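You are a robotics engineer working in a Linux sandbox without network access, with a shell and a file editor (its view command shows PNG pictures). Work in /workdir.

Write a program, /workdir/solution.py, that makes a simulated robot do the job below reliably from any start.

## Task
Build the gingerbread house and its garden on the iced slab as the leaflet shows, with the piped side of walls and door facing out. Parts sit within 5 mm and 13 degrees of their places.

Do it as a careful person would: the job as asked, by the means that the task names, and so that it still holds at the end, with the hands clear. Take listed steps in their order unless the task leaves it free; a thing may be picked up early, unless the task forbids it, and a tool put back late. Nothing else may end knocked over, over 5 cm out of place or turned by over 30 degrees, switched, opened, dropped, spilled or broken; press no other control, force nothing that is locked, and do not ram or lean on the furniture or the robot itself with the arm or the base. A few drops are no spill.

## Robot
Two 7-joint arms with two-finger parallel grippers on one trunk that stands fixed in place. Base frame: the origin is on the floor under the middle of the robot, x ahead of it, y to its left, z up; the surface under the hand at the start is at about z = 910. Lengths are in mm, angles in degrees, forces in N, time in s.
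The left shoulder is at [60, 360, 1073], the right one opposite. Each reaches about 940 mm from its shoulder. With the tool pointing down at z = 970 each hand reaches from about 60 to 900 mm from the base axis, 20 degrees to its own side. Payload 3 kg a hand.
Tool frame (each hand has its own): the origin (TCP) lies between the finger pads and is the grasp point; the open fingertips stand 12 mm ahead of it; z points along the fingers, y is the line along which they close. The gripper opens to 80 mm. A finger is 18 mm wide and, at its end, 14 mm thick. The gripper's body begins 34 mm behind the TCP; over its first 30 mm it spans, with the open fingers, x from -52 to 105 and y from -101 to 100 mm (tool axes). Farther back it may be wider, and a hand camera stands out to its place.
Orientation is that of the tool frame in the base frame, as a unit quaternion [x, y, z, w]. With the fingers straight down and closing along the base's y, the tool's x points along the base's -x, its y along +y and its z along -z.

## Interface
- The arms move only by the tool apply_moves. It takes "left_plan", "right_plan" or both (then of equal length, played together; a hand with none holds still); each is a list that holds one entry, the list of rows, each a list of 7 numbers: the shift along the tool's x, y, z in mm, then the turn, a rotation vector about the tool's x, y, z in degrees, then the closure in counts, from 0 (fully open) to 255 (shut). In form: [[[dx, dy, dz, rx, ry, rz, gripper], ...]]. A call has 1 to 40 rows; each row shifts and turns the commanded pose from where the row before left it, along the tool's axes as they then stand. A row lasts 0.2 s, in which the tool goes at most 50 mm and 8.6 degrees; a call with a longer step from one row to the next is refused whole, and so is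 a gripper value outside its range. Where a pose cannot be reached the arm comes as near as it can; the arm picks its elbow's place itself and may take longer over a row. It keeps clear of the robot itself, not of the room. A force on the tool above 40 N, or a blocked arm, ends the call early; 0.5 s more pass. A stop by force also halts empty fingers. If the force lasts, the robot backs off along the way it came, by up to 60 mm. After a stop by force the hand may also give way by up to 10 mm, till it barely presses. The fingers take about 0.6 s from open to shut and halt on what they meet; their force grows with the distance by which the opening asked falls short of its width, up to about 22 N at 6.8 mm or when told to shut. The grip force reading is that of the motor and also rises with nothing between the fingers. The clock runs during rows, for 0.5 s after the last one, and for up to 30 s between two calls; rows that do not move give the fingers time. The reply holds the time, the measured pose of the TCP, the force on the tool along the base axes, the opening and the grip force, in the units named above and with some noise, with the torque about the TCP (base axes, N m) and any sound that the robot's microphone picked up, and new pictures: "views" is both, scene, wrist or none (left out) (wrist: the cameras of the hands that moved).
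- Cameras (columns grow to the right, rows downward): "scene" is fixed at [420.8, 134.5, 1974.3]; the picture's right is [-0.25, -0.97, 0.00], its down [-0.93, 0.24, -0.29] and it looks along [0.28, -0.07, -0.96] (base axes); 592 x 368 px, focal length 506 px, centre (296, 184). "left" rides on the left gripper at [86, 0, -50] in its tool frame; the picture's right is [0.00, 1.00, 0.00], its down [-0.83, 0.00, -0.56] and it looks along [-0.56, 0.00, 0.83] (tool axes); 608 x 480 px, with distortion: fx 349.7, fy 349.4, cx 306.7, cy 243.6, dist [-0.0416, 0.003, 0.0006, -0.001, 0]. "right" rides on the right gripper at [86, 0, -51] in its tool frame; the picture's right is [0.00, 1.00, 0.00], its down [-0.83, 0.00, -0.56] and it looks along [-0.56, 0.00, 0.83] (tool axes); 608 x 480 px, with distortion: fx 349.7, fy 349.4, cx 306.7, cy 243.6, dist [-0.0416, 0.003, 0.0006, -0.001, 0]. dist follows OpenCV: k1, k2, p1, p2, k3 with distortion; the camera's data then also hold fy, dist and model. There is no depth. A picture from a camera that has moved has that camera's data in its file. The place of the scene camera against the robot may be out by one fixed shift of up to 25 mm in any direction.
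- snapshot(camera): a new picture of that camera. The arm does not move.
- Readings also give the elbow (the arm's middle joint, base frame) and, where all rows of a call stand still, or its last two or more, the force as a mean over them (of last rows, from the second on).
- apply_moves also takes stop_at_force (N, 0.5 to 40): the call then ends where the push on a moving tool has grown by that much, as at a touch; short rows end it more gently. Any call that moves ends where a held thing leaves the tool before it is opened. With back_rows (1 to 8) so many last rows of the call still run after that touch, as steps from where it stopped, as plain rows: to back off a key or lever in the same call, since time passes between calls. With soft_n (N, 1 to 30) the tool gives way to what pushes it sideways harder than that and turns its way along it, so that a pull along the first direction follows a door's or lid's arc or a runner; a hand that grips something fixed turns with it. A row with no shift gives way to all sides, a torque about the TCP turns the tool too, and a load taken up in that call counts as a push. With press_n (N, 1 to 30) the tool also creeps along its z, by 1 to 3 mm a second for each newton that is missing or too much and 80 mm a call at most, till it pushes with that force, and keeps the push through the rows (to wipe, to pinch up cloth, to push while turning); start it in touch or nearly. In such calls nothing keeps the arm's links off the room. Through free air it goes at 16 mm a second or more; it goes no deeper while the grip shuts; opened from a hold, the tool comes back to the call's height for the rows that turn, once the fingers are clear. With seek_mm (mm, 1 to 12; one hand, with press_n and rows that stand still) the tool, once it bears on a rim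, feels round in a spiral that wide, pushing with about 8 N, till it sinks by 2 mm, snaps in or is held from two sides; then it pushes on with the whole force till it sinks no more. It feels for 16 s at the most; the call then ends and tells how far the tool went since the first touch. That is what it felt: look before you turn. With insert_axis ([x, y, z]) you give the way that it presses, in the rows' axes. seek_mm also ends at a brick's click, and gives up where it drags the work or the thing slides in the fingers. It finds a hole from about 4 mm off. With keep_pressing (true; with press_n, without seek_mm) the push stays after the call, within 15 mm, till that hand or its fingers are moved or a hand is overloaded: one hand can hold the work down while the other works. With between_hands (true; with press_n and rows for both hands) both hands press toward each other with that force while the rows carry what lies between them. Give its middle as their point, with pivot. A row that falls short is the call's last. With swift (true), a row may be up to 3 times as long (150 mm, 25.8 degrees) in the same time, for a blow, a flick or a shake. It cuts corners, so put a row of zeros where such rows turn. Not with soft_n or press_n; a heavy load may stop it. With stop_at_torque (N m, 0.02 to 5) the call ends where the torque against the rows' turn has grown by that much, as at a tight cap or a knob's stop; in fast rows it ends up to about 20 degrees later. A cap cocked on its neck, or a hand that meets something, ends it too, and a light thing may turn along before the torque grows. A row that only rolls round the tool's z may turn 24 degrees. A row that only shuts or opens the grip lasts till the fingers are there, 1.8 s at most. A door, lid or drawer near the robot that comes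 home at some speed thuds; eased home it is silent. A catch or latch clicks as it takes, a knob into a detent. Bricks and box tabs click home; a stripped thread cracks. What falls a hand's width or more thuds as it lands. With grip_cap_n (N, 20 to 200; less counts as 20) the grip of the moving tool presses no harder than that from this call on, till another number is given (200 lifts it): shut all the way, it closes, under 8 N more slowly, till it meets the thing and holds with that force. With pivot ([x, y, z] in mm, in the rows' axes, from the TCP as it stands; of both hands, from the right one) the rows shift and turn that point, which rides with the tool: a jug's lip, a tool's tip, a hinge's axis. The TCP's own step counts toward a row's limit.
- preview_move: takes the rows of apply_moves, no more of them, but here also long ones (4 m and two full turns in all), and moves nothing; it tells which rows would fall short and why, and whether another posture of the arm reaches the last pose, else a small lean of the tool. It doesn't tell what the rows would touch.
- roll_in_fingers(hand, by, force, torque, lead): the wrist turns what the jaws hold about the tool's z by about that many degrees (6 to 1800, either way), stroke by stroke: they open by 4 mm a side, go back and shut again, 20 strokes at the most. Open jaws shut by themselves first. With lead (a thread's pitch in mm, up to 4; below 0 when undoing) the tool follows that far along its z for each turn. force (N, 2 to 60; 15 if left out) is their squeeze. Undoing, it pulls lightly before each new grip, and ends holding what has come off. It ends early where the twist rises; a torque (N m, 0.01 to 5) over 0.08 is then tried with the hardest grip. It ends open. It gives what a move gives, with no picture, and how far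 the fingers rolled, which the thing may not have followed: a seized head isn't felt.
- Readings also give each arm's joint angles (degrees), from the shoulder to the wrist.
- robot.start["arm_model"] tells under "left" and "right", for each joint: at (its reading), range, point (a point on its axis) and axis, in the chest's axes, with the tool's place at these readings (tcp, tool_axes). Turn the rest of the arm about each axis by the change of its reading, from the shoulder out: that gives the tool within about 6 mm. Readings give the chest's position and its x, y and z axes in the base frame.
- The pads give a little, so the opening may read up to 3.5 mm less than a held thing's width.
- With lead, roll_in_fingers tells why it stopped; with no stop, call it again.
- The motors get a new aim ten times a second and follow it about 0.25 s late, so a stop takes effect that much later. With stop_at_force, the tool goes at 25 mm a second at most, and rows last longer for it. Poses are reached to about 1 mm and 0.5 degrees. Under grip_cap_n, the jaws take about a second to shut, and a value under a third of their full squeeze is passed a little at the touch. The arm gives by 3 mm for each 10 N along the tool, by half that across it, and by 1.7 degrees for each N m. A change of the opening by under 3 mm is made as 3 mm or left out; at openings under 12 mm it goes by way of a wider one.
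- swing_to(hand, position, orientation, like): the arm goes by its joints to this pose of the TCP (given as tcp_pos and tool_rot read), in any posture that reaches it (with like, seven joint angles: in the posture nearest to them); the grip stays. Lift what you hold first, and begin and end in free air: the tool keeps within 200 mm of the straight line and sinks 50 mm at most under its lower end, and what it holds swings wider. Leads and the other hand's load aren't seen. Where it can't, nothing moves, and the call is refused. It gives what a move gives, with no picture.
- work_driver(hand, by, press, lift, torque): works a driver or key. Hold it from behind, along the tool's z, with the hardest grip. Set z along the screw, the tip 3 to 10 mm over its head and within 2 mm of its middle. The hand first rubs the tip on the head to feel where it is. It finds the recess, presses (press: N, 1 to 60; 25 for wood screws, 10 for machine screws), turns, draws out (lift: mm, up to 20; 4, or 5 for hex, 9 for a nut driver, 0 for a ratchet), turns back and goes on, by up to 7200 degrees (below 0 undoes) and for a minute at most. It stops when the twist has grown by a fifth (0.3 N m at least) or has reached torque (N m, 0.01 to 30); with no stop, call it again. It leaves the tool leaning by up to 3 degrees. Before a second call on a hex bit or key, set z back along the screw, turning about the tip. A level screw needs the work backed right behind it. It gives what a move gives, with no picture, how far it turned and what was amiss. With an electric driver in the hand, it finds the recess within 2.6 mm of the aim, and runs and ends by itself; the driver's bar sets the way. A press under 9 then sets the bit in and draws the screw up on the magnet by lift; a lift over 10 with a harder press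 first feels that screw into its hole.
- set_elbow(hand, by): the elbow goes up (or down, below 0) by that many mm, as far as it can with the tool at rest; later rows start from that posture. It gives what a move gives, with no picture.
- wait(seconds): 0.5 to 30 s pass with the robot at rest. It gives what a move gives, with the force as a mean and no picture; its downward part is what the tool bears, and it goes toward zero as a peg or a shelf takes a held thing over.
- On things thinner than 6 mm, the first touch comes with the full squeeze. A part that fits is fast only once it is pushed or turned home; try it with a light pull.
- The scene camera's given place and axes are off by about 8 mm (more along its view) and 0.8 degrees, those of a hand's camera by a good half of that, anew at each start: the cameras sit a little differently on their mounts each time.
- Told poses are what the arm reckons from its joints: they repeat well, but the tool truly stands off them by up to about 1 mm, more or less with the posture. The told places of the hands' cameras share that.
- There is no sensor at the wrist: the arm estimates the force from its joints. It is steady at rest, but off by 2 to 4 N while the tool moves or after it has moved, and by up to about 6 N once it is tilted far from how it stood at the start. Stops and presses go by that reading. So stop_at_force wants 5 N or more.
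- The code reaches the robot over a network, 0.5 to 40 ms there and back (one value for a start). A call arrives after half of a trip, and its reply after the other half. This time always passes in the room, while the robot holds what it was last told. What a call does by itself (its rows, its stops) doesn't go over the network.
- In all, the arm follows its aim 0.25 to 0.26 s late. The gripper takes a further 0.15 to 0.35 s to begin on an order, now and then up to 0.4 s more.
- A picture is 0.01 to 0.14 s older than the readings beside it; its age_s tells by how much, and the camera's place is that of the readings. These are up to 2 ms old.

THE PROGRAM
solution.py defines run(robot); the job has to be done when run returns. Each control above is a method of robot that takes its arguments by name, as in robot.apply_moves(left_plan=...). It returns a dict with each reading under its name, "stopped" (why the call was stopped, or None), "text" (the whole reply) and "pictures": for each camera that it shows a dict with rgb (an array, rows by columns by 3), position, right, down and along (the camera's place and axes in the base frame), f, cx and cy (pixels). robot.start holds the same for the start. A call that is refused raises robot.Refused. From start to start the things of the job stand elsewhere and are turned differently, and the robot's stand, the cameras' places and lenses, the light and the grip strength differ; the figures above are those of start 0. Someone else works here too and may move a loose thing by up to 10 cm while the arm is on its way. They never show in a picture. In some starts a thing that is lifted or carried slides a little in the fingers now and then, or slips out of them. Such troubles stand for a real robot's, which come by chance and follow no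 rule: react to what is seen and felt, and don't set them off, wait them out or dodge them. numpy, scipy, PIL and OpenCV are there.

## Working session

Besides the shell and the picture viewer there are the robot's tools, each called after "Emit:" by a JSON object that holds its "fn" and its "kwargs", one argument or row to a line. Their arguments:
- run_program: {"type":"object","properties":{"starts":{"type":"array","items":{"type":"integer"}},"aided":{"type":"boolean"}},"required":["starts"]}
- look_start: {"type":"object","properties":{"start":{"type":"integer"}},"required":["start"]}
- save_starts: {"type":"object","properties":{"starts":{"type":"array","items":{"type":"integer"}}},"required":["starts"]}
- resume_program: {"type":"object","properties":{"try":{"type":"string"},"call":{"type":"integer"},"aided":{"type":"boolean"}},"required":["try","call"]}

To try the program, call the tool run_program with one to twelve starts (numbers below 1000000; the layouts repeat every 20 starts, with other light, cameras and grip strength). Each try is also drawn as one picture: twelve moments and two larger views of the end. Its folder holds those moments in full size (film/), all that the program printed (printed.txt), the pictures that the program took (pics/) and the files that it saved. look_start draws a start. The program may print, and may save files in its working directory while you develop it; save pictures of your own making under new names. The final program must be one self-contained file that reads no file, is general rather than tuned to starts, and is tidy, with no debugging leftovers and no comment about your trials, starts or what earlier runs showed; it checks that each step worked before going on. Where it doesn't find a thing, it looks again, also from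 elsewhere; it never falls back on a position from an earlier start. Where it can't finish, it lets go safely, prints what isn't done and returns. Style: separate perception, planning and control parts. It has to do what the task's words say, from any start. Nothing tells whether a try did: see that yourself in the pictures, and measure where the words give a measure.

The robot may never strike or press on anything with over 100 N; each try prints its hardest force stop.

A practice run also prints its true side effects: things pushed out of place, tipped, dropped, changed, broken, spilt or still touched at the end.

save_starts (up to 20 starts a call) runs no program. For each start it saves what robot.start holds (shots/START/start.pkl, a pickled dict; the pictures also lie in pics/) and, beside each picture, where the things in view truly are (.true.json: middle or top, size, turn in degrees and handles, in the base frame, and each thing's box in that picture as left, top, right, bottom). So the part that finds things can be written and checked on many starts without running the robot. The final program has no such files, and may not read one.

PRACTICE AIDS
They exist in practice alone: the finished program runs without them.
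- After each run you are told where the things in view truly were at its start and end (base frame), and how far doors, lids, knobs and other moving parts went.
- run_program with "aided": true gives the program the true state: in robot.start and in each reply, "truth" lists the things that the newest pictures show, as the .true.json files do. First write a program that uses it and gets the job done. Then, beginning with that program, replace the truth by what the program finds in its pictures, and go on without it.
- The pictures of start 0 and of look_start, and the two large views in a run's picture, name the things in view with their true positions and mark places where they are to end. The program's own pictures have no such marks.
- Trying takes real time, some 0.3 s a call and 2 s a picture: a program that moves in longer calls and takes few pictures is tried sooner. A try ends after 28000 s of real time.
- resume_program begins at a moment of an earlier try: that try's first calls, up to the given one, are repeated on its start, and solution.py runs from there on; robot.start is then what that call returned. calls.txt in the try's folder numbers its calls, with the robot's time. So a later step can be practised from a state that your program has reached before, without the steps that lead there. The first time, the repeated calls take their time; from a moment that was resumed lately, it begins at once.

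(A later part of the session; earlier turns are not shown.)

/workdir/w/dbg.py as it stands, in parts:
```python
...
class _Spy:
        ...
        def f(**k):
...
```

View /workdir/runs/016_start101/film.png

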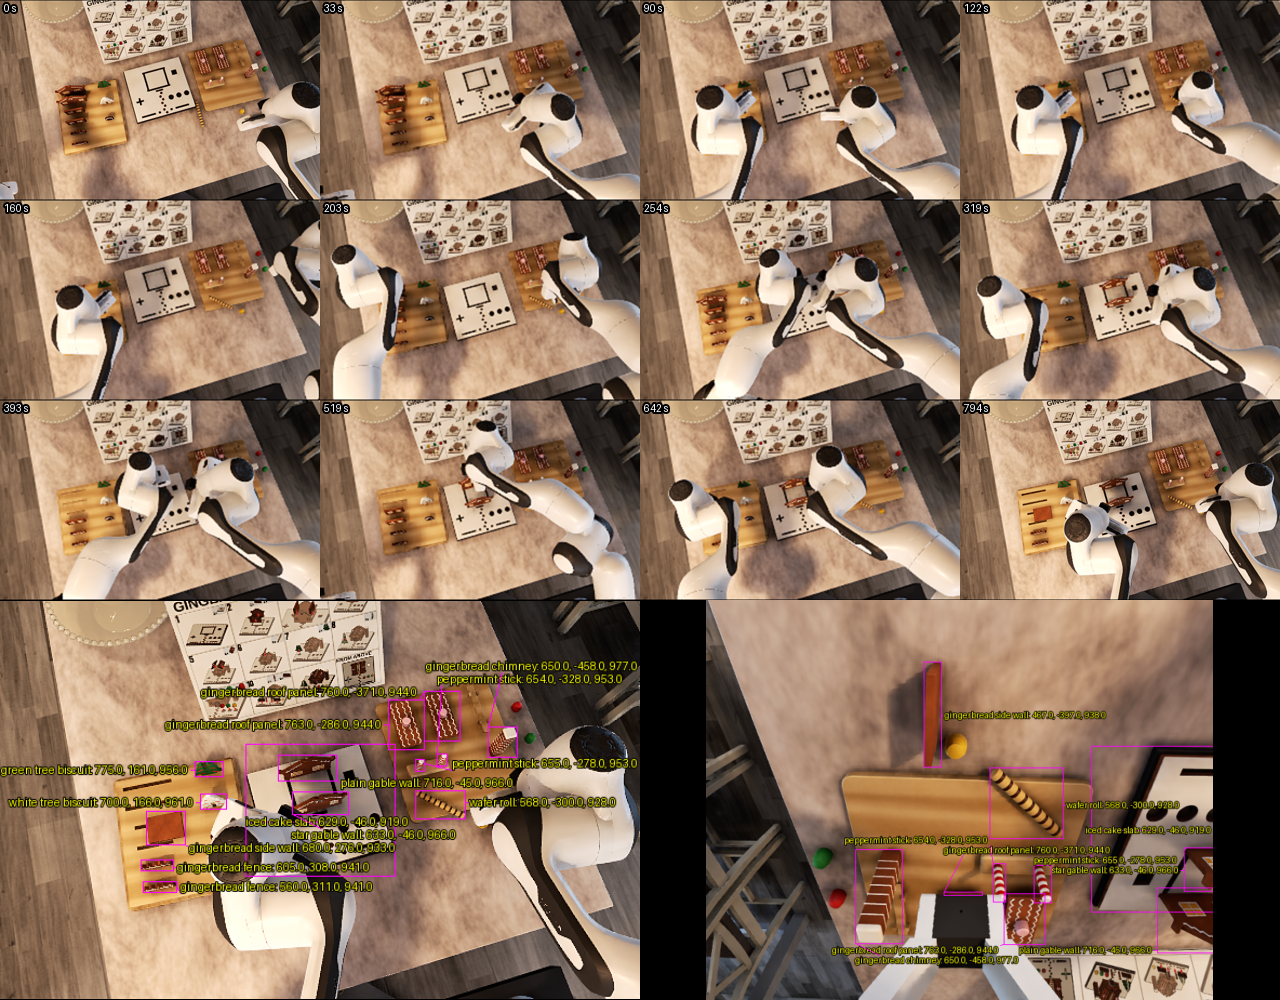

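```bash
cd /workdir; W=210; f(){ sed -n "$2p" runs/$1/log.txt | sed 's/ size .*//; s/  */ /g; s/-0\. /0 /g; s/ 0\. / 0 /g' | grep -Ev "${3:-XXX}" | cut -c1-200; }; f 016_start101 53,124 'opening'; echo ...; f 016_start101 150,203 'fit'
```

```text
[135 78s] ===== set in the star gable
[139 79s] recognise [47, 48] star gable 0.89 264/295 35/364 32/304 200/231 [739.06 298.47 968.1 ] x [ 1. -0.07 0 ] z [ 0 0 1.] belief-truth [0.06 0.47 0.1 ]
[139 79s] plan star gable | left g0.0 c0.0 gap25 at[ 0 0. 72.] z[0 0 -1.] | left g0.0 c0.5 gap25 at[ 0 0. 72.] z[0 0 -1.]
[141 80s] fit [47, 48, 49] star gable 131/147+133/148+114/143 d[ 0.02 -0.06 0.07 -0.01 0 0.03]
[145 80s] feel left short 0.3 [ 1.2 -1. -0.3]
[153 81s] fit [50] slab 625/637 d[ 0.06 -0.01 0 0 0 0 ]
[156 81s] fit [51, 52] star gable 142/148+64/68 d[ 0.14 -0.02 -0.59 -0.53 0.86 0.21] slab 572/581+476/478 d[-0.03 -0.14 0 0 0 -0.02]
[156 81s] measured [ 0.13 1.91 31.4 0.77 -0.61 -0.2 ] in hand [ 0.14 -0.02 -0.59 -0.53 0.86 0.21] belief-truth [-0.14 0.58 -0.1 ]
[163 82s] fit [53, 54] star gable 93/107+54/59 d[-0.2 -0.09 0.02 -0.23 -0.7 0.4 ] slab 512/547+449/452 d[0 0.03 0 0 0 0.01]
[163 82s] measured [ 0.29 -1. 10.58 -0.82 -0.08 -0.4 ] in hand [-0.06 -0.09 -0.57 -0.24 0.15 0.4 ] belief-truth [ 0.44 -0.01 0.08]
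[167 82s] fit [55, 56] star gable 98/106+61/64 d[-0.1 -0.25 -0.09 -0.23 0.05 0.37] slab 515/548+451/454 d[0 0.02 0 0 0 -0.01]
[167 82s] measured [-0.08 -0.15 11.07 0.29 0.18 0.12] in hand [-0.16 -0.25 -0.66 -0.23 0.21 0.37] belief-truth [ 0.28 -0.03 -0.43]
[173 82s] feel left short 1.0 [-0.2 0.3 1.1]
[175 83s] fit [57, 58] star gable 87/96+50/55 d[ 0.38 0.03 0.22 -0.32 -0.23 0.31] slab 509/548+422/427 d[-0.05 0.04 0 0 0 0. ]
[175 83s] measured [ 0.87 -0.58 -0.56 -0.1 -0.41 0.18] in hand [ 0.23 0.02 -0.44 -0.32 -0.02 0.31] belief-truth [-0.3 -0.12 -0.06]
[182 84s] fit [59, 60] star gable 102/128+132/133 d[ 0.67 -0.51 -0.34 0.03 -0.08 0.2 ] slab 497/528+495/498 d[ 0.22 -0.1 0 0 0 -0.01]
[182 84s] IN PLACE star gable True [0.7 0.23] [ 0.45 -0.42 -0.34] belief-truth [-0.17 -0.13 0.16]
[182 84s] ===== set in the left side wall
[186 84s] recognise [61, 62] left side wall 0.98 205/210 159/178 137/142 136/142 [694.5 301.55 949.08] x [ 1. -0.07 -0.01] z [ 0.01 0 1. ] belief-truth [ 0.5 0.55 -0.92]
[186 85s] plan left side wall | left g0.0 c0.0 gap25 at[ 0 0. 43.] z[-0.01 0 -1. ] | left g0.0 c0.0 gap25 at[ 0 0. 43.] z[0 0 -1.]
[188 85s] fit [61, 62, 63] left side wall 100/105+104/105+80/101 d[-0.19 -0.16 0.08 -0.1 -0.13 -0.08]
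[192 85s] feel left short 0.3 [ 0 -0.2 -0.2]
[200 86s] fit [64] slab 521/532 d[-0.17 0.14 0 0 0 0.01]
[203 87s] fit [65, 66] left side wall 84/84+67/69 d[ 0.09 -0.11 -1.06 0.26 0.12 0.07] slab 500/532+220/231 d[-0.1 -0.24 0 0 0 -0.01]
[203 87s] measured [-0.38 -0.46 91.66 0.12 -0.08 -0.36] in hand [ 0.09 -0.11 -1.06 0.26 0.12 0.07] belief-truth [ 0.73 0.49 -0.34]
[209 87s] fit [67, 68] left side wall 49/70+70/74 d[ 0.13 0.04 0.81 -0.17 -0.79 0.09] slab 500/532+164/168 d[-0.03 -0.03 0 0 0 -0.02]
[209 87s] measured [ 0.27 -0.27 69.25 -0.79 -0.4 0.21] in hand [ 0.24 0.03 -0.24 -0.17 -0.68 0.09] belief-truth [ 0.34 -0.04 -0.76]
[212 87s] fit [69, 70] left side wall 47/76+73/76 d[ 0.08 -0.05 0.13 -0.14 -0.19 0.16] slab 496/532+164/172 d[ 0.12 0.05 0 0 0 0.02]
[212 87s] measured [-0.04 0.08 70.22 -0.29 -0.02 -0.33] in hand [ 0.32 -0.05 -0.11 -0.14 -0.87 0.16] belief-truth [ 0.54 0.14 -0.79]
[215 87s] feel left short 0.9 [ 1.2 -1.7 1.4]
[219 88s] fit [71, 72] left side wall 5/15+30/32 d[-0.39 -0.13 -0.21 -0.13 -1.87 0.27] slab 460/520+66/72 d[-0.12 0.02 0 0. 0 0.01]
[219 88s] fit [71] left side wall 10/16 d[-1.21 0 0.1 0 -8.77 0 ]
[219 88s] fit [71, 72] left side wall 9/15+25/29 d[-2.94 -0.1 -1.18 -0.08 1.98 -0.02] slab 460/514+66/72 d[-0.12 0.03 0 0. 0 0.01]
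[219 88s] measured [ 0.08 -1.64 11.02 -1.7 -0.13 0.01] in hand [-0.06 -0.13 -0.31 -0.13 -2.74 0.27] belief-truth [-0.61 0.09 -0.99]
[226 89s] fit [73, 74] left side wall 8/14+30/32 d[-0.37 -0.11 -1.07 -0.16 -3.51 0.4 ] slab 464/520+48/69 d[ 0.04 -0.05 0 0 0. 0 ]
[226 89s] measured [ 0.29 -4.01 12.95 -3.73 0.33 -0.45] in hand [-0.41 -0.11 -1.38 -0.15 -6.25 0.41] belief-truth [-1.95 -0.4 0.89]
[231 89s] fit [75, 76] left side wall 6/12+32/33 d[-0.58 -0.15 0.93 -0.21 2.2 0.29] slab 483/520+27/64 d[0.11 0.13 0 0. 0 0. ]
[231 89s] measured [ 0.19 0.86 9.74 2.26 -0.07 0.2 ] in hand [-1.04 -0.15 -0.43 -0.2 -4.05 0.3 ] belief-truth [-1.89 0.03 -1.28]
[238 90s] fit [77, 78] left side wall 5/14+34/34 d[-0.53 -0.04 0.33 -0.16 0.45 0.29] slab 462/520+52/66 d[ 0.03 -0.15 0 0. 0 0 ]
[238 90s] measured [-0.32 -0.17 10.37 0.65 -0.37 0.2 ] in hand [-1.58 -0.05 -0.08 -0.15 -3.6 0.3 ] belief-truth [-2.11 -0.46 -0.63]
[244 90s] TEXT ["stopped in row 4 (left hand): the force on the tool changed by as much as was asked; the commanded pose now lies on the row's line, as far along as the tool got"]
[244 90s] feel left short 7.7 [-3.6 -0.5 2.5]
[246 90s] fit [79, 80] left side wall 5/5+26/27 d[-0.13 -0.11 -0.24 -0.04 -0.17 0.14] slab 466/507+52/63 d[-0.17 0 0 0. 0 0 ]
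[246 90s] measured [ 0.7 -1.01 6.82 -0.1 0.31 0.15] in hand [-1.71 -0.11 -0.33 -0.04 -3.77 0.14] belief-truth [-2.75 0.19 -1.18]
[247 90s] PRINT Setback (lowering the left side wall): it stopped 7 mm and 0 degrees from its place.
[250 91s] fit [81] slab 487/532 d[ 0.15 0.19 0 0 0. 0 ]
[253 91s] fit [82, 83] left side wall 83/83+69/71 d[ 1.83 0.13 -1.03 0.24 3.76 0.18] slab 489/532+182/233 d[-0.09 -0.12 0 0 0 -0.01]
[253 91s] measured [-0.19 3.9 91.33 3.55 0.14 0.13] in hand [ 0.1 0.12 -1.24 0.24 0 0.17] belief-truth [0.45 0.22 0.28]
[259 92s] fit [84, 85] left side wall 58/69+72/77 d[ 0 -0.11 1.51 -0.27 -1.52 0.01] slab 498/532+121/169 d[-0.02 0.04 0 0 0 0.01]
[259 92s] measured [ 0.03 -1.19 68.14 -1.29 -0.39 0.28] in hand [ 0.13 -0.11 0.27 -0.27 -1.52 0.01] belief-truth [-0.3 0.31 -0.86]
[262 92s] fit [86, 87] left side wall 48/76+73/76 d[-0.08 -0.09 -0.6 -0.16 0.71 0.12] slab 491/532+126/177 d[-0.09 -0.05 0 0 0 -0.01]
[262 92s] measured [ 0.04 0.71 70.84 0.44 -0.04 -0.28] in hand [ 0.05 -0.09 -0.33 -0.16 -0.82 0.12] belief-truth [-0.34 0.08 -0.17]
[267 92s] feel left short 0.6 [ 0.5 -0.6 0.7]
[274 93s] fit [88, 89] left side wall 6/15+30/31 d[ 0.11 0.11 0.01 0.01 -1.92 0.29] slab 459/520+51/69 d[0.11 0.04 0 0. 0 0.01]
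[274 93s] measured [-0.44 -1.19 9.94 -1.71 0.24 -0.11] in hand [ 0.17 0.11 -0.32 0.01 -2.74 0.29] belief-truth [-0.08 0.46 -1.07]
[277 93s] fit [90, 91] left side wall 9/15+31/32 d[-0.94 0.02 -1.04 -0.1 -3.45 0.41] slab 462/520+57/70 d[ 0.1 -0.05 0 0. 0 0 ]
[277 93s] measured [ 0.02 -3.86 12.7 -3.55 -0.43 -0.26] in hand [-0.75 0.02 -1.35 -0.09 -6.19 0.41] belief-truth [-1.74 0.28 0.64]
[284 94s] fit [92, 93] left side wall 6/14+32/32 d[ 0.01 -0.19 1.09 -0.25 1.59 0.3 ] slab 466/520+21/64 d[-0.02 0.1 0 0. 0 0. ]
[284 94s] measured [ 0.47 1.26 10.07 1.36 -0.11 0.19] in hand [-0.78 -0.2 -0.24 -0.23 -4.6 0.31] belief-truth [-2.05 -0.24 -0.94]
[290 94s] TEXT ["stopped in row 5 (left hand): the force on the tool changed by as much as was asked; the commanded pose now lies on the row's line, as far along as the tool got"]
[290 94s] feel left short 4.4 [ 0 -0.8 1.4]
[292 94s] fit [94, 95] left side wall 3/3+25/27 d[-0.01 -0.03 0.33 -0.02 -0.05 0.15] slab 466/507+53/59 d[-0.15 0.02 0 0. 0 0 ]
[292 94s] measured [ 0.68 -1.51 2.85 -0.29 -0.01 0.13] in hand [-0.79 -0.03 0.09 -0.01 -4.65 0.15] belief-truth [-2.16 0.53 -1.15]
[293 94s] PRINT Setback (lowering the left side wall): it stopped 3 mm and 0 degrees from its place.
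[297 95s] feel left short 4.3 [-1.3 -1.3 7.9]
[300 95s] PRINT Setback (set in the left side wall): it does not go in as it is held.
...
[369 117s] recognise [118, 119, 120] left side wall 0.87 271/311 269/310 272/311 272/312 187/228 272/312 68/202 59/266 33/295 0/0 214/302 188/228 188/228 213/302 185/228 185/228 [694.53 302.27 953.17]
[369 118s] plan left side wall | left g0.0 c0.0 gap25 at[ 0 0. 43.] z[ 0 0.11 -0.99] | left g0.0 c0.0 gap25 at[ 0 0. 43.] z[0 0 -1.]
[373 118s] opening left 25 25.6 0.2
[375 118s] feel left short 0.9 [ 0.6 -0.4 1.7]
[377 118s] opening left 0.0 6.7 21.2
[384 119s] TEXT ['stopped in row 6 (left hand): the held thing left the tool; the commanded pose is now the measured one']
[384 119s] PRINT Setback (lowering the left side wall): the left arm did not arrive (stopped in row 6 (left hand): the held thing left the tool; the commanded pose is now the measured one).
[385 119s] holds left False (7,) 0.0 16.0
[385 119s] PRINT Setback (set in the left side wall): it slipped out of the fingers.
[385 119s] ===== set in the left side wall
[392 122s] recognise [123, 124, 125] left side wall 0.94 19/234 35/203 9/229 192/206 192/205 192/206 74/171 81/207 191/342 192/340 191/205 192/340 192/341 191/205 192/341 192/340 [678.94 276.75 932.51
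[408 126s] IN PLACE plain gable True [0.62 0.2 ] [-0.43 0.41 -0.2 ] belief-truth [-0.21 -0.58 0.3 ]
[408 127s] IN PLACE star gable True [0.57 0.3 ] [ 0.37 -0.34 -0.28] belief-truth [-0.4 -0.07 0.22]
[416 131s] recognise [132, 133, 134] left side wall 0.83 168/203 169/203 167/203 167/203 167/203 168/203 79/184 58/177 169/334 26/169 169/203 169/334 167/339 168/203 168/334 167/339 [679.03 276.49 932
[416 131s] plan left side wall NONE
[416 132s] plan left side wall NONE
[416 132s] PRINT Setback (set in the left side wall): no hand can take it as it lies.
[416 132s] ===== set in the left side wall
[422 136s] recognise [135, 136, 137] left side wall 0.82 166/204 165/204 167/204 166/204 167/204 168/204 62/171 74/168 167/333 35/170 165/204 166/333 166/341 166/204 167/333 166/340 [678.79 276.37 932
[436 139s] IN PLACE plain gable True [0.6 0.14] [-0.4 0.4 -0.23] belief-truth [-0.16 -0.68 0.27]
[436 140s] IN PLACE star gable True [0.55 0.33] [ 0.34 -0.36 -0.24] belief-truth [-0.43 -0.17 0.26]
[442 144s] recognise [144, 145, 146] left side wall 0.87 174/203 173/203 172/203 174/203 173/203 172/203 74/174 58/178 173/334 31/170 173/203 173/334 173/339 177/204 178/340 178/335 [679. 276.52 932.7
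[442 145s] plan left side wall NONE
[442 145s] plan left side wall NONE
[442 145s] PRINT Setback (set in the left side wall): no hand can take it as it lies.
[442 145s] PRINT FAILED set in the left side wall
[442 145s] ===== set in the right side wall
[446 146s] recognise [147, 148] right side wall 0.82 97/143 89/108 73/84 73/84 [644.38 305.42 948.85] x [ 0.96 -0.07 0.25] z [ 0.25 0 -0.97] belief-truth [ 0.38 0.42 -1.15]
[446 147s] plan right side wall | left g4.3 c0.4 gap80 at[3.83 0 6.79] z[-0.58 0.05 -0.82] | left g4.3 c2.8 gap80 at[3.83 0 6.79] z[-0.27 -0.93 -0.23] | right g0.0 c2.8 gap25 at[ 0 0. 43.] z[ 0.05 0.8
[451 147s] feel left short 0.9 [ 1.2 -0.4 -0.4]
[453 147s] opening left 0.0 71.4 20.6
[461 148s] opening right 25 25.6 0.0
[463 148s] measured [ 67.53 118.89 128.89 5.55 -55.05 -17.81] in hand [-1.83 0.2 0.38 -0.24 0.4 0.11] belief-truth [-0.02 -1.9 1.92]
[466 149s] measured [ 67.38 119.13 129.05 5.49 -55.09 -17.88] in hand [-2. -0.02 0.6 -0.18 0.46 0.14] belief-truth [-0.2 -2. 2.07]
[467 149s] opening right 25 25.6 0.2
[469 149s] feel right short 0.9 [ 0.2 -1.6 -0.5]
[471 149s] opening right 0.0 7.0 20.7
[481 150s] TEXT ['heard: thud', 'stopped in row 9 (right hand): the held thing left the tool; the commanded pose is now the measured one']
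[481 150s] PRINT Setback (lowering the right side wall): the right arm did not arrive (stopped in row 9 (right hand): the held thing left the tool; the commanded pose is now the measured one).
[482 150s] holds right False (7,) 0.0 16.9
[482 150s] PRINT Setback (set in the right side wall): it slipped out of the fingers.
[482 150s] END 793.6
```

```bash
cd /workdir; cat > w/f.sh <<'E'
#!/bin/bash
# f.sh run lines [grep -v]
sed -n "$2p" /workdir/runs/$1/log.txt | sed 's/ size .*//; s/  */ /g; s/-0\. /0 /g; s/ 0\. / 0 /g; s/\[ /[/g; s/ \]/]/g; s/belief-truth/bt/' | grep -Ev "${3:-XXX}" | cut -c1-${W:-190}
E
chmod +x w/f.sh; w/f.sh 016_start106 24,57 'opening|feel' ; echo; w/f.sh 016_start106 72,101 'opening|fit .[0-9]+, [0-9]+\] .*slab' | head -30; echo; w/f.sh 016_start106 212,1105 'opening|fit|feel' | grep -v "in hand.*XX" | cut -c1-150
```

```text
[74 62s] ===== ready the yellow gumdrop
[80 63s] recognise [28, 29, 30] yellow gumdrop 0.87 130/151 118/138 116/136 133/153 97/157 61/137 49/140 62/138 73/127 86/147 [571.92 -90.54 922.42] x [1. 0 0.02] z [-0.02 0 1.] 
[80 64s] plan yellow gumdrop | right g1.4 c0.0 gap39 at[0 0. 16.] z[0.02 0 -1.] | right g1.4 c11.6 gap39 at[0 0. 16.] z[0 0. -1.]
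[82 64s] fit [28, 29, 30, 31] yellow gumdrop 38/45+41/45+39/47+37/44 d[-0.01 0.01 -0.06 0.06 0.07 -1.22]
[103 66s] recognise [32, 33, 34] yellow gumdrop 0.86 124/145 128/148 119/141 122/144 80/118 62/142 77/142 59/134 88/129 90/123 [630.32 -331.34 934.4] x [0.89 0.45 0.06] z [-0.05 -0.02 1.] 
[103 66s] ===== draw the slab near
[106 67s] TEXT ["stopped in row 8 (left hand): the force on the tool changed by as much as was asked; the commanded pose now lies on the row's line, as far along as the tool got"]
[111 67s] press left [-2.4 0.5 17.3] [667.9 34.7 940.6]
[115 68s] fit [36] slab 122/723 d[-0.85 -4.02 0 0 0 1.32]
[115 69s] fit [36] slab 721/723 d[-1.62 0.36 0 0. 0 -0.5]
[115 69s] slid slab [-80. 16. 0.] [-62.66 9.21 0] 1.502525259219617
[118 70s] TEXT ["stopped in row 9 (left hand): the force on the tool changed by as much as was asked; the commanded pose now lies on the row's line, as far along as the tool got"]
[120 70s] press left [-4.9 2.6 18.3] [605. 37.9 940.6]
[124 71s] fit [38] slab 121/721 d[-1.5 -7.19 0 0. 0 -3.41]
[124 72s] fit [38] slab 716/721 d[0.01 -0.81 0 0 0 -0.57]
[124 72s] slid slab [-16. 8. 0.] [-64.94 9.63 0] 1.4251847762965206
[127 73s] TEXT ["stopped in row 9 (left hand): the force on the tool changed by as much as was asked; the commanded pose now lies on the row's line, as far along as the tool got"]
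[132 73s] press left [-0.4 -1.7 19.1] [603.4 38. 940.5]
[136 73s] fit [40] slab 716/721 d[7.04 -0.35 0 0 0. -0.1]
[136 73s] slid slab [-16. 0 0.] [-73.89 9.53 0] 1.325732714166416
[136 73s] ===== draw the rack near
[139 74s] TEXT ["stopped in row 9 (left hand): the force on the tool changed by as much as was asked; the commanded pose now lies on the row's line, as far along as the tool got"]
[143 74s] press left [-5.6 1.2 17.5] [649.7 273.8 942.3]
[149 76s] fit [42, 43] rack 506/973+364/810 d[1.03 -0.59 0 0 0 -0.42]
[149 76s] slid rack [-32. 0 0.] [-27.97 -0.59 0] -0.4232757173795782

[186 81s] feel left short 0.6 [1.5 -0.3 -1.6]
[188 81s] measured [-0.28 -0.34 -0.47 0 -0.24 0.01] in hand [-0.55 0.1 0.37 -0.09 0.32 0.13] bt [0.21 -0.25 -0.97]
[195 82s] IN PLACE plain gable False [3.9 3.47] [2.19 -2.37 2.2] bt [-8.06 -2.62 2.7]
[195 82s] PRINT Setback (set in the plain gable): it is not seen in its place after it was let go.
[195 82s] ===== set in the plain gable
[200 83s] recognise [58, 59] plain gable 0.79 95/229 23/253 32/328 233/295 [773.49 44.11 965.5] x [0.97 0.02 -0.24] z [0.24 0.01 0.97] bt [-0.51 0.11 -0.5]
[200 84s] plan plain gable NONE
[200 85s] plan plain gable NONE
[200 85s] PRINT Setback (set in the plain gable): no hand can take it as it lies.
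[200 85s] ===== set in the plain gable
[204 86s] recognise [60, 61] plain gable 0.95 232/295 29/331 26/259 212/222 [773.64 44.05 965.6] x [-0.97 -0.02 0.24] z [0.24 0.01 0.97] bt [-0.36 0.05 -0.4]
[204 86s] plan plain gable | left g1.7 c0.3 gap25 at[0 0. 72.] z[-0.15 -0.71 -0.68] | left g1.7 c0.0 gap25 at[0 0. 72.] z[0.02 -0.71 -0.71]
[206 86s] fit [60, 61, 62] plain gable 102/105+109/116+66/69 d[-0.2 0.05 0.1 0.08 0.12 0.05]
[210 86s] feel left short 0.5 [-0.2 0 -1.9]
[218 87s] fit [63] slab 576/613 d[0.43 -0.14 0 0 0 -0.02]
[221 88s] measured [-0.74 -0.12 31.12 -0.03 0.02 0.21] in hand [-0.36 -0.14 0.33 -0.45 0.03 0.26] bt [0.28 -0.68 -0.38]
[224 88s] measured [0.15 0.33 10.72 -0.2 0.16 -0.42] in hand [-0.42 -0.28 0.4 -0.42 0.17 0.49] bt [0.5 -0.09 0.22]
[230 88s] feel left short 1.1 [-0.8 -2.4 0.6]
[232 89s] measured [0.03 0.19 0.07 -0.22 -0.02 -0.02] in hand [-0.73 -0.18 0.77 -0.34 0.29 0.42] bt [-0.17 -0.96 -0.43]
[239 89s] IN PLACE plain gable True [0.44 0.42] [-0.05 0.01 -0.43] bt [0.57 -0.67 0.07]

[390 116s] ===== set in the chimney
[394 117s] recognise [112, 113] chimney 0.82 308/377 263/392 [717.37 -355.61 977.52] x [1. 0 -0.] z [0. 0 1.] bt [0.37 -0.61 0.52]
[394 117s] plan chimney | right g0.0 c0.0 gap40 at[0 0. 92.] z[0 0 -1.] | right g0.0 c0.0 gap40 at[0 0. 92.] z[0 0 -1.]
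[411 129s] measured [-1.11 0.17 32.22 0.23 0.38 0.48] in hand [0.28 -0.31 -0.31 0 0.38 -0.4] bt [0.89 -0.48 0.71]
[415 130s] measured [-0.05 -0.23 10.77 -0.38 0.08 -0.44] in hand [0.21 -0.34 -0.47 0.14 0.54 0.07] bt [0.54 -1.28 1.27]
[422 136s] measured [0.21 -0.63 11.12 0.09 -0.37 0.05] in hand [0.08 -0.41 -0.32 0.25 0.43 0.03] bt [0.47 -1.15 0.62]
[427 146s] measured [0.84 0.2 0.53 0.12 -0.19 0.12] in hand [-0.04 -0.23 -0.23 0.22 0.51 -0.05] bt [0.26 -1.25 1.02]
[434 147s] IN PLACE chimney True [1.19 0.22] [0.86 0.72 0.41] bt [0.36 -0.73 0.91]
[434 147s] ===== set in the door
[438 148s] recognise [126, 127] door 0.64 95/149 56/135 39/102 50/78 [688.48 275.54 946.88] x [1. -0.01 0] z [0 0 1.] bt [0.48 -0.46 -0.12]
[440 151s] recognise [126, 127, 128] door 0.63 120/214 32/161 57/260 126/199 72/120 120/208 22/151 15/115 13/124 24/262 80/192 54/160 60/116 78/193 54
[440 162s] recognise [126, 127, 128] door 0.65 125/199 129/199 123/198 72/118 110/184 51/142 105/190 64/115 42/119 82/194 53/155 62/116 79/194 50/156 
[440 164s] plan door | left g3.0 c0.4 gap50 at[-7.5 0 27.] z[0.27 0 -0.96] | left g3.0 c1.1 gap50 at[-7.5 0 27.] z[0.26 0.01 -0.97]
[457 173s] measured [-45.28 -1.23 43.83 0.6 0.46 -0.05] in hand [-0.75 0.24 -0.29 0.25 -0.53 0.37] bt [-0.01 0.02 -0.18]
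[464 181s] measured [-44.15 -0.22 24.34 -0.38 -0.23 -0.04] in hand [-1.32 0.13 0.04 -0.14 -0.28 0.29] bt [-0.25 -0.42 -0.66]
[477 189s] measured [0.69 0.5 11.63 0.25 0 0.25] in hand [-1. -0.05 -0.31 0 -0.4 -0.04] bt [-0.35 -0.16 -0.37]
[485 197s] measured [-0.14 0.23 -0.57 -0.13 0.42 -0.35] in hand [-1.09 0.02 -0.17 -0.01 -0.48 0.04] bt [-0.91 -0.31 -0.57]
[492 198s] IN PLACE door True [0.43 0.36] [0.43 -0.05 0] bt [-0.64 -0.5 0]
[492 198s] ===== set in the right roof panel
[496 198s] recognise [141, 142] right roof panel 0.83 585/707 118/264 [825.64 -265.64 943.62] x [1. 0 0.01] z [-0.01 0 1.] bt [0.64 -0.64 -0.38]
[496 200s] plan right roof panel | right g1.6 c0.0 gap36 at[0.91 -1.57 23.76] z[0.14 -0.23 -0.96] | right g1.6 c0.2 gap36 at[0.91 -1.57 23.76] z[0.12 
[513 215s] measured [0.84 -22.98 27.39 -1.2 -0.12 -0.66] in hand [-1.47 -0.59 -0.22 0.47 -0.91 0.88] bt [0.37 1.3 0.67]
[516 217s] measured [1.02 -7.77 11.72 0.52 -0.75 1.05] in hand [-0.54 0.1 -0.44 -0.37 -0.9 -0.16] bt [-0.27 0 0.19]
[523 231s] measured [0.39 -8.97 10.94 -0.1 -0.17 0.09] in hand [-0.22 0.2 -0.55 -0.57 -0.8 -0.46] bt [0.18 -0.66 0.23]
[531 246s] measured [0.4 0.88 0.63 -0.19 -0.18 0.22] in hand [0.07 0.78 -0.52 -0.63 -1.13 -0.73] bt [-0.47 -1.3 0.04]
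[538 247s] IN PLACE right roof panel True [0.69 0.51] [0.51 -0.47 0] bt [0.26 -0.7 0.11]
[538 247s] ===== set in the left roof panel
[542 248s] recognise [155, 156] left roof panel 0.84 599/713 114/264 [825.81 -180.58 943.52] x [1. 0 0.01] z [-0.01 0 1.] bt [0.81 -0.58 -0.48]
[542 249s] plan left roof panel | right g3.1 c1.5 gap36 at[-5.85 0 24.49] z[0.62 0 -0.78] | right g3.1 c0.7 gap36 at[-5.85 0 24.49] z[0.63 -0.47 -0.62
[559 251s] measured [-1.04 -22.32 25.87 1.86 -1.03 -0.11] in hand [-1.05 1.71 0.67 1.25 0.49 0.92] bt [0.65 -2.7 -0.54]
[562 252s] measured [-0.46 -8.09 11.46 -0.53 0.2 -0.1] in hand [-1.15 0.94 0.44 0.49 0.34 1.11] bt [0.52 -2.04 -0.94]
[569 253s] measured [-0.29 -7.89 11.31 -0.27 -0.06 -0.4] in hand [-0.8 0.8 0.25 0.3 0.42 1.13] bt [0.53 -2.06 -1.15]
[577 254s] measured [-0.38 0.12 -0.96 0.54 0.81 -0.15] in hand [-0.89 0.8 0.67 0.68 -0.23 1.39] bt [0.82 -2.5 -1.65]
[584 255s] IN PLACE left roof panel True [0.5 0.89] [-0.48 -0.09 0.11] bt [0.32 -0.57 0.22]
[584 255s] ===== set in the wafer roll
[590 258s] recognise [169, 170, 171] wafer roll 0.82 251/308 85/285 251/308 251/308 258/315 251/308 225/310 222/314 222/315 225/310 [630.64 -201.54 92
[590 260s] plan wafer roll | right g2.7 c3.6 gap31 at[-9. 0 32.] z[0 0 -1.] | right g2.7 c6.6 gap31 at[-9. 0 32.] z[0 0 -1.]
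[602 261s] holds right True (13, 0.5) 12.4 0.7
[607 261s] holds right True (13, 0.5) 12.4 1.0
[611 261s] holds right True (13,) 12.4 0.6
[616 272s] measured [-36.12 -1.05 -0.42 -0.06 3.03 0.31] in hand [-0.28 -0.08 0.49 0.03 3.26 -0.02] bt [0.36 -0.54 0.96]
[623 283s] measured [-14.74 -0.57 -1. -0.17 0.44 -0.19] in hand [0.47 -0.12 0.08 0.03 3.65 -0.14] bt [-0.04 0.07 1.11]
[631 286s] measured [0.8 -0.09 0.59 -0.16 -0.25 -0.1] in hand [0.55 -0.24 0.22 0.05 3.65 -0.13] bt [-0.49 -0.44 1.24]
[635 286s] holds right True (13,) 12.4 0.7
[641 287s] IN PLACE wafer roll True [1.33 0.38] [1.31 -0.07 0.21] bt [0.22 -0.57 1.01]
[641 287s] ===== set in the green tree
[646 288s] recognise [182, 183] green tree 0.73 189/259 46/225 [837.42 274.48 957.08] x [1. -0.01 0] z [0 0 1.] bt [-0.58 -0.52 1.08]
[648 291s] recognise [182, 183, 184] green tree 0.76 259/345 79/335 267/353 263/349 265/352 268/354 35/468 54/487 29/416 53/305 48/292 [837.56 274.54 
[648 292s] plan green tree | left g0.2 c1.0 gap25 at[0 0. 54.] z[-0.01 -0.26 -0.97] | left g0.2 c0.0 gap25 at[0 0. 54.] z[0.01 -0.26 -0.97]
[665 294s] measured [0.78 -0.19 29.24 -0.56 -0.95 -1.4] in hand [0 -0.17 0.28 -0.27 -0.77 1.41] bt [-0.14 0.14 -0.27]
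[668 295s] measured [0.43 1.83 10.63 0.72 0.44 0.58] in hand [1.14 0.57 0.71 0.04 -0.23 0.58] bt [0.16 1.3 0.13]
[675 306s] measured [-0.26 -1.54 11.3 0.01 -0.48 -0.58] in hand [-0.11 -0.27 0.55 -0.37 -0.36 1.52] bt [0.2 0.45 -0.2]
[682 315s] measured [0.18 -0.3 11.21 0.41 0.22 0.11] in hand [-0.49 -0.05 0.74 -0.46 0.19 1.23] bt [-0.1 0.37 -0.29]
[686 326s] measured [-0.34 -0.08 0.11 -0.73 0.53 -0.11] in hand [-0.03 0.2 0.73 0.31 -0.7 1.31] bt [0.63 0.24 -0.4]
[693 327s] IN PLACE green tree True [0.65 0.82] [-0.48 -0.27 -0.35] bt [0.18 -0.46 0.15]
[693 327s] ===== set in the white tree
[699 328s] recognise [199, 200] white tree 0.84 221/263 38/241 [763.47 275.06 960.46] x [1. -0.01 0] z [0 0 1.] bt [0.47 0.06 -0.54]
[699 328s] plan white tree | left g0.0 c0.0 gap25 at[0 16. 54.] z[0 0. -1.] | left g0.0 c2.1 gap25 at[0 16. 54.] z[0 0 -1.]
[716 340s] measured [0.71 0.26 93.54 0.03 -0.38 0.04] in hand [0.22 -0.08 -0.25 -0.27 0.15 -0.09] bt [0.56 0.29 -0.46]
[719 350s] measured [0.15 -0.76 72.99 -0.09 0.21 0.5] in hand [-0.47 0.28 0.23 -0.14 0.02 -0.55] bt [0.58 1.24 -1.01]
[725 361s] measured [0.06 -0.21 72.73 -0.34 0.06 -0.04] in hand [-0.53 0.13 0.17 -0.28 -0.35 -0.46] bt [0.82 0.97 -0.27]
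[734 372s] measured [0.01 -1.19 10.47 0.02 0.24 -0.43] in hand [-0.32 0.28 0.62 -0.22 -0.67 -0.08] bt [1.01 0.06 -0.53]
[737 383s] measured [-0.24 6.87 -11.38 -0.12 0.28 -0.15] in hand [6.25 0.35 22.58 -0.17 -0.81 0.09] bt [-6.09 -0.41 -7.38]
```

View /workdir/runs/016_start106/film.png

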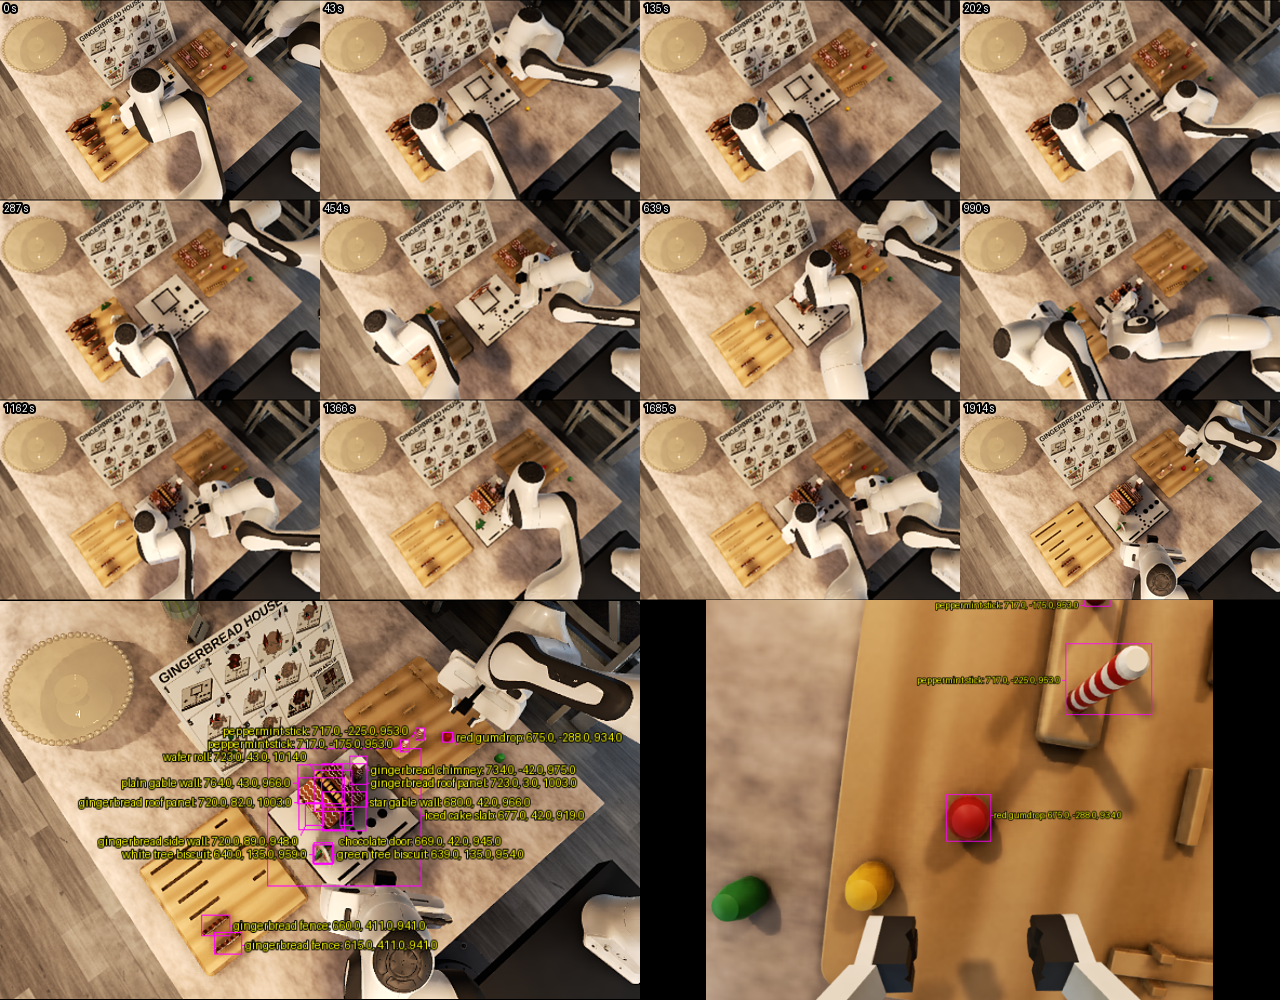

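```bash
cd /workdir; sed -n 870,1112p runs/016_start106/log.txt | grep -E "fit \[[0-9]+, [0-9]+\] white.*slab" | awk '{k=$4 $5; c[k]++; if (c[k]==1) print; else a[k]=a[k]" "$8} END{for(k in a) print k, a[k]}' | sed 's/  */ /g' | cut -c1-230; w/f.sh 016_start106 1659,1730 'opening|holds|fit \[[0-9]+\] red' | awk '/fit/{k=$4 $5; if (c[k]++) next} {print}' | cut -c1-170; cat w/v.py
```

```text
[716 330s] fit [203, 204] white tree 48/76+2/2 d[ 0.22 -0.08 -0.25 -0.27 0.15 -0.09] slab 332/341+279/280 d[-0.12 -0.11 -0. -0. 0. -0. ]
[719 340s] fit [205, 206] white tree 84/117+5/7 d[-0.69 0.28 0.49 -0.14 -0.13 -0.55] slab 333/341+256/256 d[ 0.08 0.08 0. -0. 0. -0. ]
[725 351s] fit [207, 208] white tree 79/118+7/9 d[-0.06 0.12 -0.06 -0.28 -0.36 -0.46] slab 331/341+257/258 d[-0.05 -0.06 -0. -0. 0. -0. ]
[734 361s] fit [209, 210] white tree 25/44+7/14 d[ 0.21 0.28 0.46 -0.22 -0.33 -0.08] slab 321/338+160/176 d[-0.02 -0. -0. -0. -0. 0.01]
[737 373s] fit [211, 212] white tree 17/49+6/12 d[-0.06 0.26 0.04 -0.17 0.17 0.19] slab 321/338+161/179 d[ 0.06 -0.05 0. -0. 0. 0.01]
[741 384s] fit [213, 214] white tree 24/78+12/28 d[ 0.33 0.26 0.04 -0.06 -1.94 -0.18] slab 327/339+188/198 d[-0.08 0.05 -0. -0. -0. -0.01]
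[209,210] 27/43+7/14 14/44+9/21 11/54+7/14 25/44+7/14 26/43+7/14 13/52+6/12 25/43+7/14 13/39+8/19 27/43+7/14 26/43+7/14 26/43+7/14 13/52+6/12 11/54+10/18 14/45+9/21 13/51+6/12 10/50+6/12 26/43+7/14 4/31+11/17
[211,212] 17/49+6/12 14/43+8/19 12/55+6/12 18/49+6/12 17/49+6/12 13/55+6/12 18/49+6/12 10/41+8/20 9/50+6/12 18/49+6/12 5/48+12/22 13/56+6/12 18/54+7/14 17/49+6/12 12/51+6/12 12/22+8/16 17/49+6/12 5/32+9/15
[213,214] 9/73+13/27 23/79+13/29 8/71+13/27 11/65+10/25 22/76+13/27 12/50+12/25 22/76+13/27 12/85+19/28 8/71+11/26 22/75+13/27 11/79+21/34 17/64+12/24 10/74+11/24 22/77+13/27 9/69+11/25 9/51+12/26 21/75+12/26 10/52+12/24
[207,208] 79/118+7/9 79/118+7/9 79/118+7/9 79/118+7/9 79/118+7/9 19/155+7/19 79/118+7/9 8/109+2/2 79/118+7/9 79/118+7/9 19/109+7/8 15/149+9/18 79/118+7/9 79/118+7/9 15/119+4/24 79/118+7/9 79/118+7/9 9/147+9/24
[205,206] 83/117+5/7 83/117+5/7 84/117+5/7 84/117+5/6 16/105+12/13 13/139+7/15 83/117+5/7 13/108+0/0 84/117+5/6 83/117+5/7 12/108+5/5 14/140+7/15 83/117+5/7 84/117+5/6 13/115+5/24 83/117+5/7 83/117+5/7 6/152+4/26
[203,204] 48/76+2/2 11/64+0/0 48/76+2/2 47/76+2/2 11/72+0/0 12/99+1/8 48/76+2/2 11/66+0/0 48/76+2/2 47/76+2/2 11/70+0/0 9/111+3/6 48/76+2/2 48/76+2/2 12/79+2/7 48/76+2/2 47/76+2/2 9/76+5/11
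[919 570s] ===== set in the red gumdrop
[925 571s] recognise [267, 268, 269] red gumdrop 0.92 127/139 131/143 122/134 127/139 98/133 49/141 70/147 57/136 104/137 101/133 [676.83 -293.62 933.76] x [1. 0.05 0] z 
[925 572s] plan red gumdrop | right g1.9 c0.0 gap39 at[1.56 0 17.86] z[-0.14 -0.09 -0.99] | right g1.9 c9.9 gap28 at[1.56 0 17.86] z[0.17 -0.04 -0.98]
[927 572s] fit [267, 268, 269, 270] red gumdrop 45/48+40/44+41/46+44/45 d[0.1 -0.05 -0.12 -0.28 0.34 -0.39]
[931 572s] feel right short 0.7 [-1.6 -1.3 1.7]
[939 573s] fit [271] slab 312/330 d[-0.13 -0.6 0 0 0 0.]
[942 574s] fit [272, 273] red gumdrop 18/18+20/21 d[0.03 0.01 -0.41 0.04 -5.43 -0.02] slab 276/329+122/124 d[0.31 -0.09 0 0 0 -0.01]
[942 574s] measured [0.83 0.3 31.28 0 -5.37 -0.22] in hand [0.03 0.01 -0.41 0.04 -5.43 -0.02] 
[949 574s] fit [274, 275] red gumdrop 4/4+9/9 d[0.49 0.1 -0.22 0.04 0.68 0.03] slab 215/251+91/92 d[0.07 0.08 0 0 0 0.01]
[949 574s] measured [-0.03 -0.39 11. -0.15 0.63 0.02] in hand [0.52 0.1 -0.63 0.04 -4.75 0.02] 
[949 574s] PRINT Setback (lowering the red gumdrop): it has slid so far in the fingers that the hand has no room.
[952 574s] fit [276] slab 202/219 d[-0.72 0.27 0 0 0 -0.02]
[955 575s] fit [277, 278] red gumdrop 2/2+16/17 d[-0.31 0.11 0.27 -0.23 -2.8 -0.08] slab 260/301+142/147 d[0.55 -0.2 0 0 0 0.01]
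[955 575s] measured [1.24 0.19 30.97 0.44 -2.72 0.04] in hand [0.24 0.11 -0.34 -0.24 -7.55 -0.07] 
[955 575s] PRINT Setback (lowering the red gumdrop): it has slid so far in the fingers that the hand has no room.
[959 575s] feel right short 0.8 [-1.8 -2.6 2.2]
[962 575s] PRINT Setback (set in the red gumdrop): it does not go in as it is held.
[962 575s] ===== set in the red gumdrop
[969 577s] recognise [279, 280, 281] red gumdrop 0.93 139/148 143/153 130/140 131/139 111/137 72/156 63/147 61/131 109/134 112/139 [676.03 -294.19 934.6] x [0.86 0.51 0.0
[982 578s] fit [282, 283, 284, 285, 286, 287] slab 343/353+341/347+343/350+346/349+335/341+323/343 d[-0.21 0.23 0 0 0 0.01]
[982 580s] IN PLACE plain gable True [0.59 0.81] [0.25 -0.38 -0.39] bt [0.03 0.04 0.11]
[982 581s] IN PLACE star gable True [0.65 0.27] [0.37 0.29 -0.46] bt [0.16 -0.22 0.04]
[982 583s] IN PLACE left side wall True [1.38 1.11] [-0.72 0.95 0.7] bt [0. 0.37 0.7]
[982 584s] IN PLACE right side wall True [1.09 1.56] [-0.46 -0.81 0.56] bt [-0.61 -1.36 0.56]
[982 585s] IN PLACE chimney True [1.03 0.18] [0.56 0.64 0.57] bt [0.27 -0.64 1.07]
[982 586s] IN PLACE door True [0.86 1.26] [0.84 0 0.16] bt [0.14 -0.74 0.16]
[982 589s] IN PLACE right roof panel True [0.93 0.96] [0.49 -0.69 0.4] bt [0.18 -0.7 0.5]
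[982 591s] IN PLACE left roof panel True [0.86 0.97] [-0.17 0.84 0.09] bt [0.68 0.78 0.2]
[982 592s] IN PLACE wafer roll True [1.53 0.32] [1.53 -0.12 -0.02] bt [0.29 -0.62 0.78]
[982 594s] IN PLACE green tree True [0.96 0.54] [-0.03 0.42 -0.86] bt [0.63 0 -0.36]
[982 595s] IN PLACE white tree True [0.63 0.9] [0.04 -0.26 -0.57] bt [-0.28 -0.66 -0.57]
[988 597s] recognise [288, 289, 290] red gumdrop 0.94 131/145 125/139 124/137 130/139 111/137 61/142 57/127 68/137 114/142 119/144 [676.26 -294.25 933.91] x [1. -0.04 -0.
[988 597s] plan red gumdrop | right g1.9 c0.0 gap39 at[1.56 0 17.86] z[-0.05 0.17 -0.98] | right g1.9 c9.9 gap28 at[1.56 0 17.86] z[0.17 -0.04 -0.98]
[990 598s] fit [288, 289, 290, 291] red gumdrop 40/44+46/50+43/46+41/48 d[0.11 0.09 -0.26 -0.49 -0.02 -2.61]
[994 598s] feel right short 0.6 [-1.3 -2.5 -0.6]
[1002 599s] fit [292] slab 307/328 d[-0.12 -0.14 0 0 0 0]
[1006 599s] fit [293, 294] red gumdrop 18/18+21/22 d[0.7 0.05 0.04 -0.07 -4.48 -0.02] slab 276/327+121/123 d[0.33 -0.08 0 0 0 -0.01]
[1006 599s] measured [0.95 0.7 30.35 0.13 -4.42 -0.01] in hand [0.7 0.05 0.04 -0.07 -4.48 -0.02] 
[1013 600s] fit [295, 296] red gumdrop 5/5+12/12 d[0.73 0.24 -0.09 -0.15 0.6 0.02] slab 214/250+95/96 d[0.15 0.05 0 0 0 0.02]
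[1013 600s] measured [-0.17 0.73 11.75 0.39 0.38 -0.18] in hand [1.43 0.24 -0.05 -0.15 -3.88 0.03] 
[1020 600s] fit [297, 298] red gumdrop 4/4+10/12 d[-0.03 -0.07 0.07 0.22 0.43 0.04] slab 213/248+95/97 d[0.16 0.01 0 0 0 0.01]
[1020 600s] measured [0.18 -0.36 10.99 -0.74 0.49 -0.02] in hand [1.4 -0.07 0 0.22 -3.46 0.03] 
[1026 600s] feel right short 1.9 [-2.5 -1.4 3.6]
[1028 601s] fit [299, 300] red gumdrop 0/0+0/0 d[0. 0 0. 0 0. 0.] slab 194/223+72/73 d[-0.17 -0.01 0 0 0 -0.02]
[1028 602s] measured [4.2 -0.24 3.05 0.32 -16.01 -0.06] in hand [1.94 -0.02 -1.95 0.01 -19.58 0.03] 
[1029 602s] PRINT Setback (lowering the red gumdrop): it stopped 3 mm and 16 degrees from its place.
[1033 602s] feel right short 2.8 [-2.9 -2. 1.8]
[1036 602s] END 1914.0
"v.py RUN part n1 n2 ... [-h half] : crops round a part in saved shots"
from ds import *
a=sys.argv[1:];h=70
if '-h' in a: i=a.index('-h');h=int(a[i+1]);del a[i:i+2]
r=Run(a[0]);ims=[]
for n in a[2:]:
    n,_,m=n.partition(':');w=r.world(int(m or n));p=[t for t in [*w.parts,w.slab,w.rack,w.board] if t.name==a[1]][0]
    ims.append(cv2.resize(crop(r.shot(int(n)),p.middle,h,3,[p]),(400,400),interpolation=cv2.INTER_AREA))
tile(ims,min(len(ims),4),'/workdir/pics/v.png')
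```

```bash
cd /workdir/w; python v.py 016_start106 'white tree' 207:209 208:209 209:211 210:211 -h 90; cp ../pics/v.png a.png;  python v.py 016_start106 'red gumdrop' 272:274 273:274 297:299 298:299 -h 70; cp ../pics/v.png b.png; python v.py 016_start106 'red gumdrop' 299 300 -h 70; cp ../pics/v.png c.png; python v.py 016_start101 'left side wall' 71 72 -h 90; python - <<'E'
import cv2,numpy as np
a,b,c,d=[cv2.imread(f) for f in ('a.png','b.png','c.png','../pics/v.png')]
cv2.imwrite('../pics/v.png',np.vstack([a,b,np.hstack([c,d])]))
E
```

```text
(no output)
```

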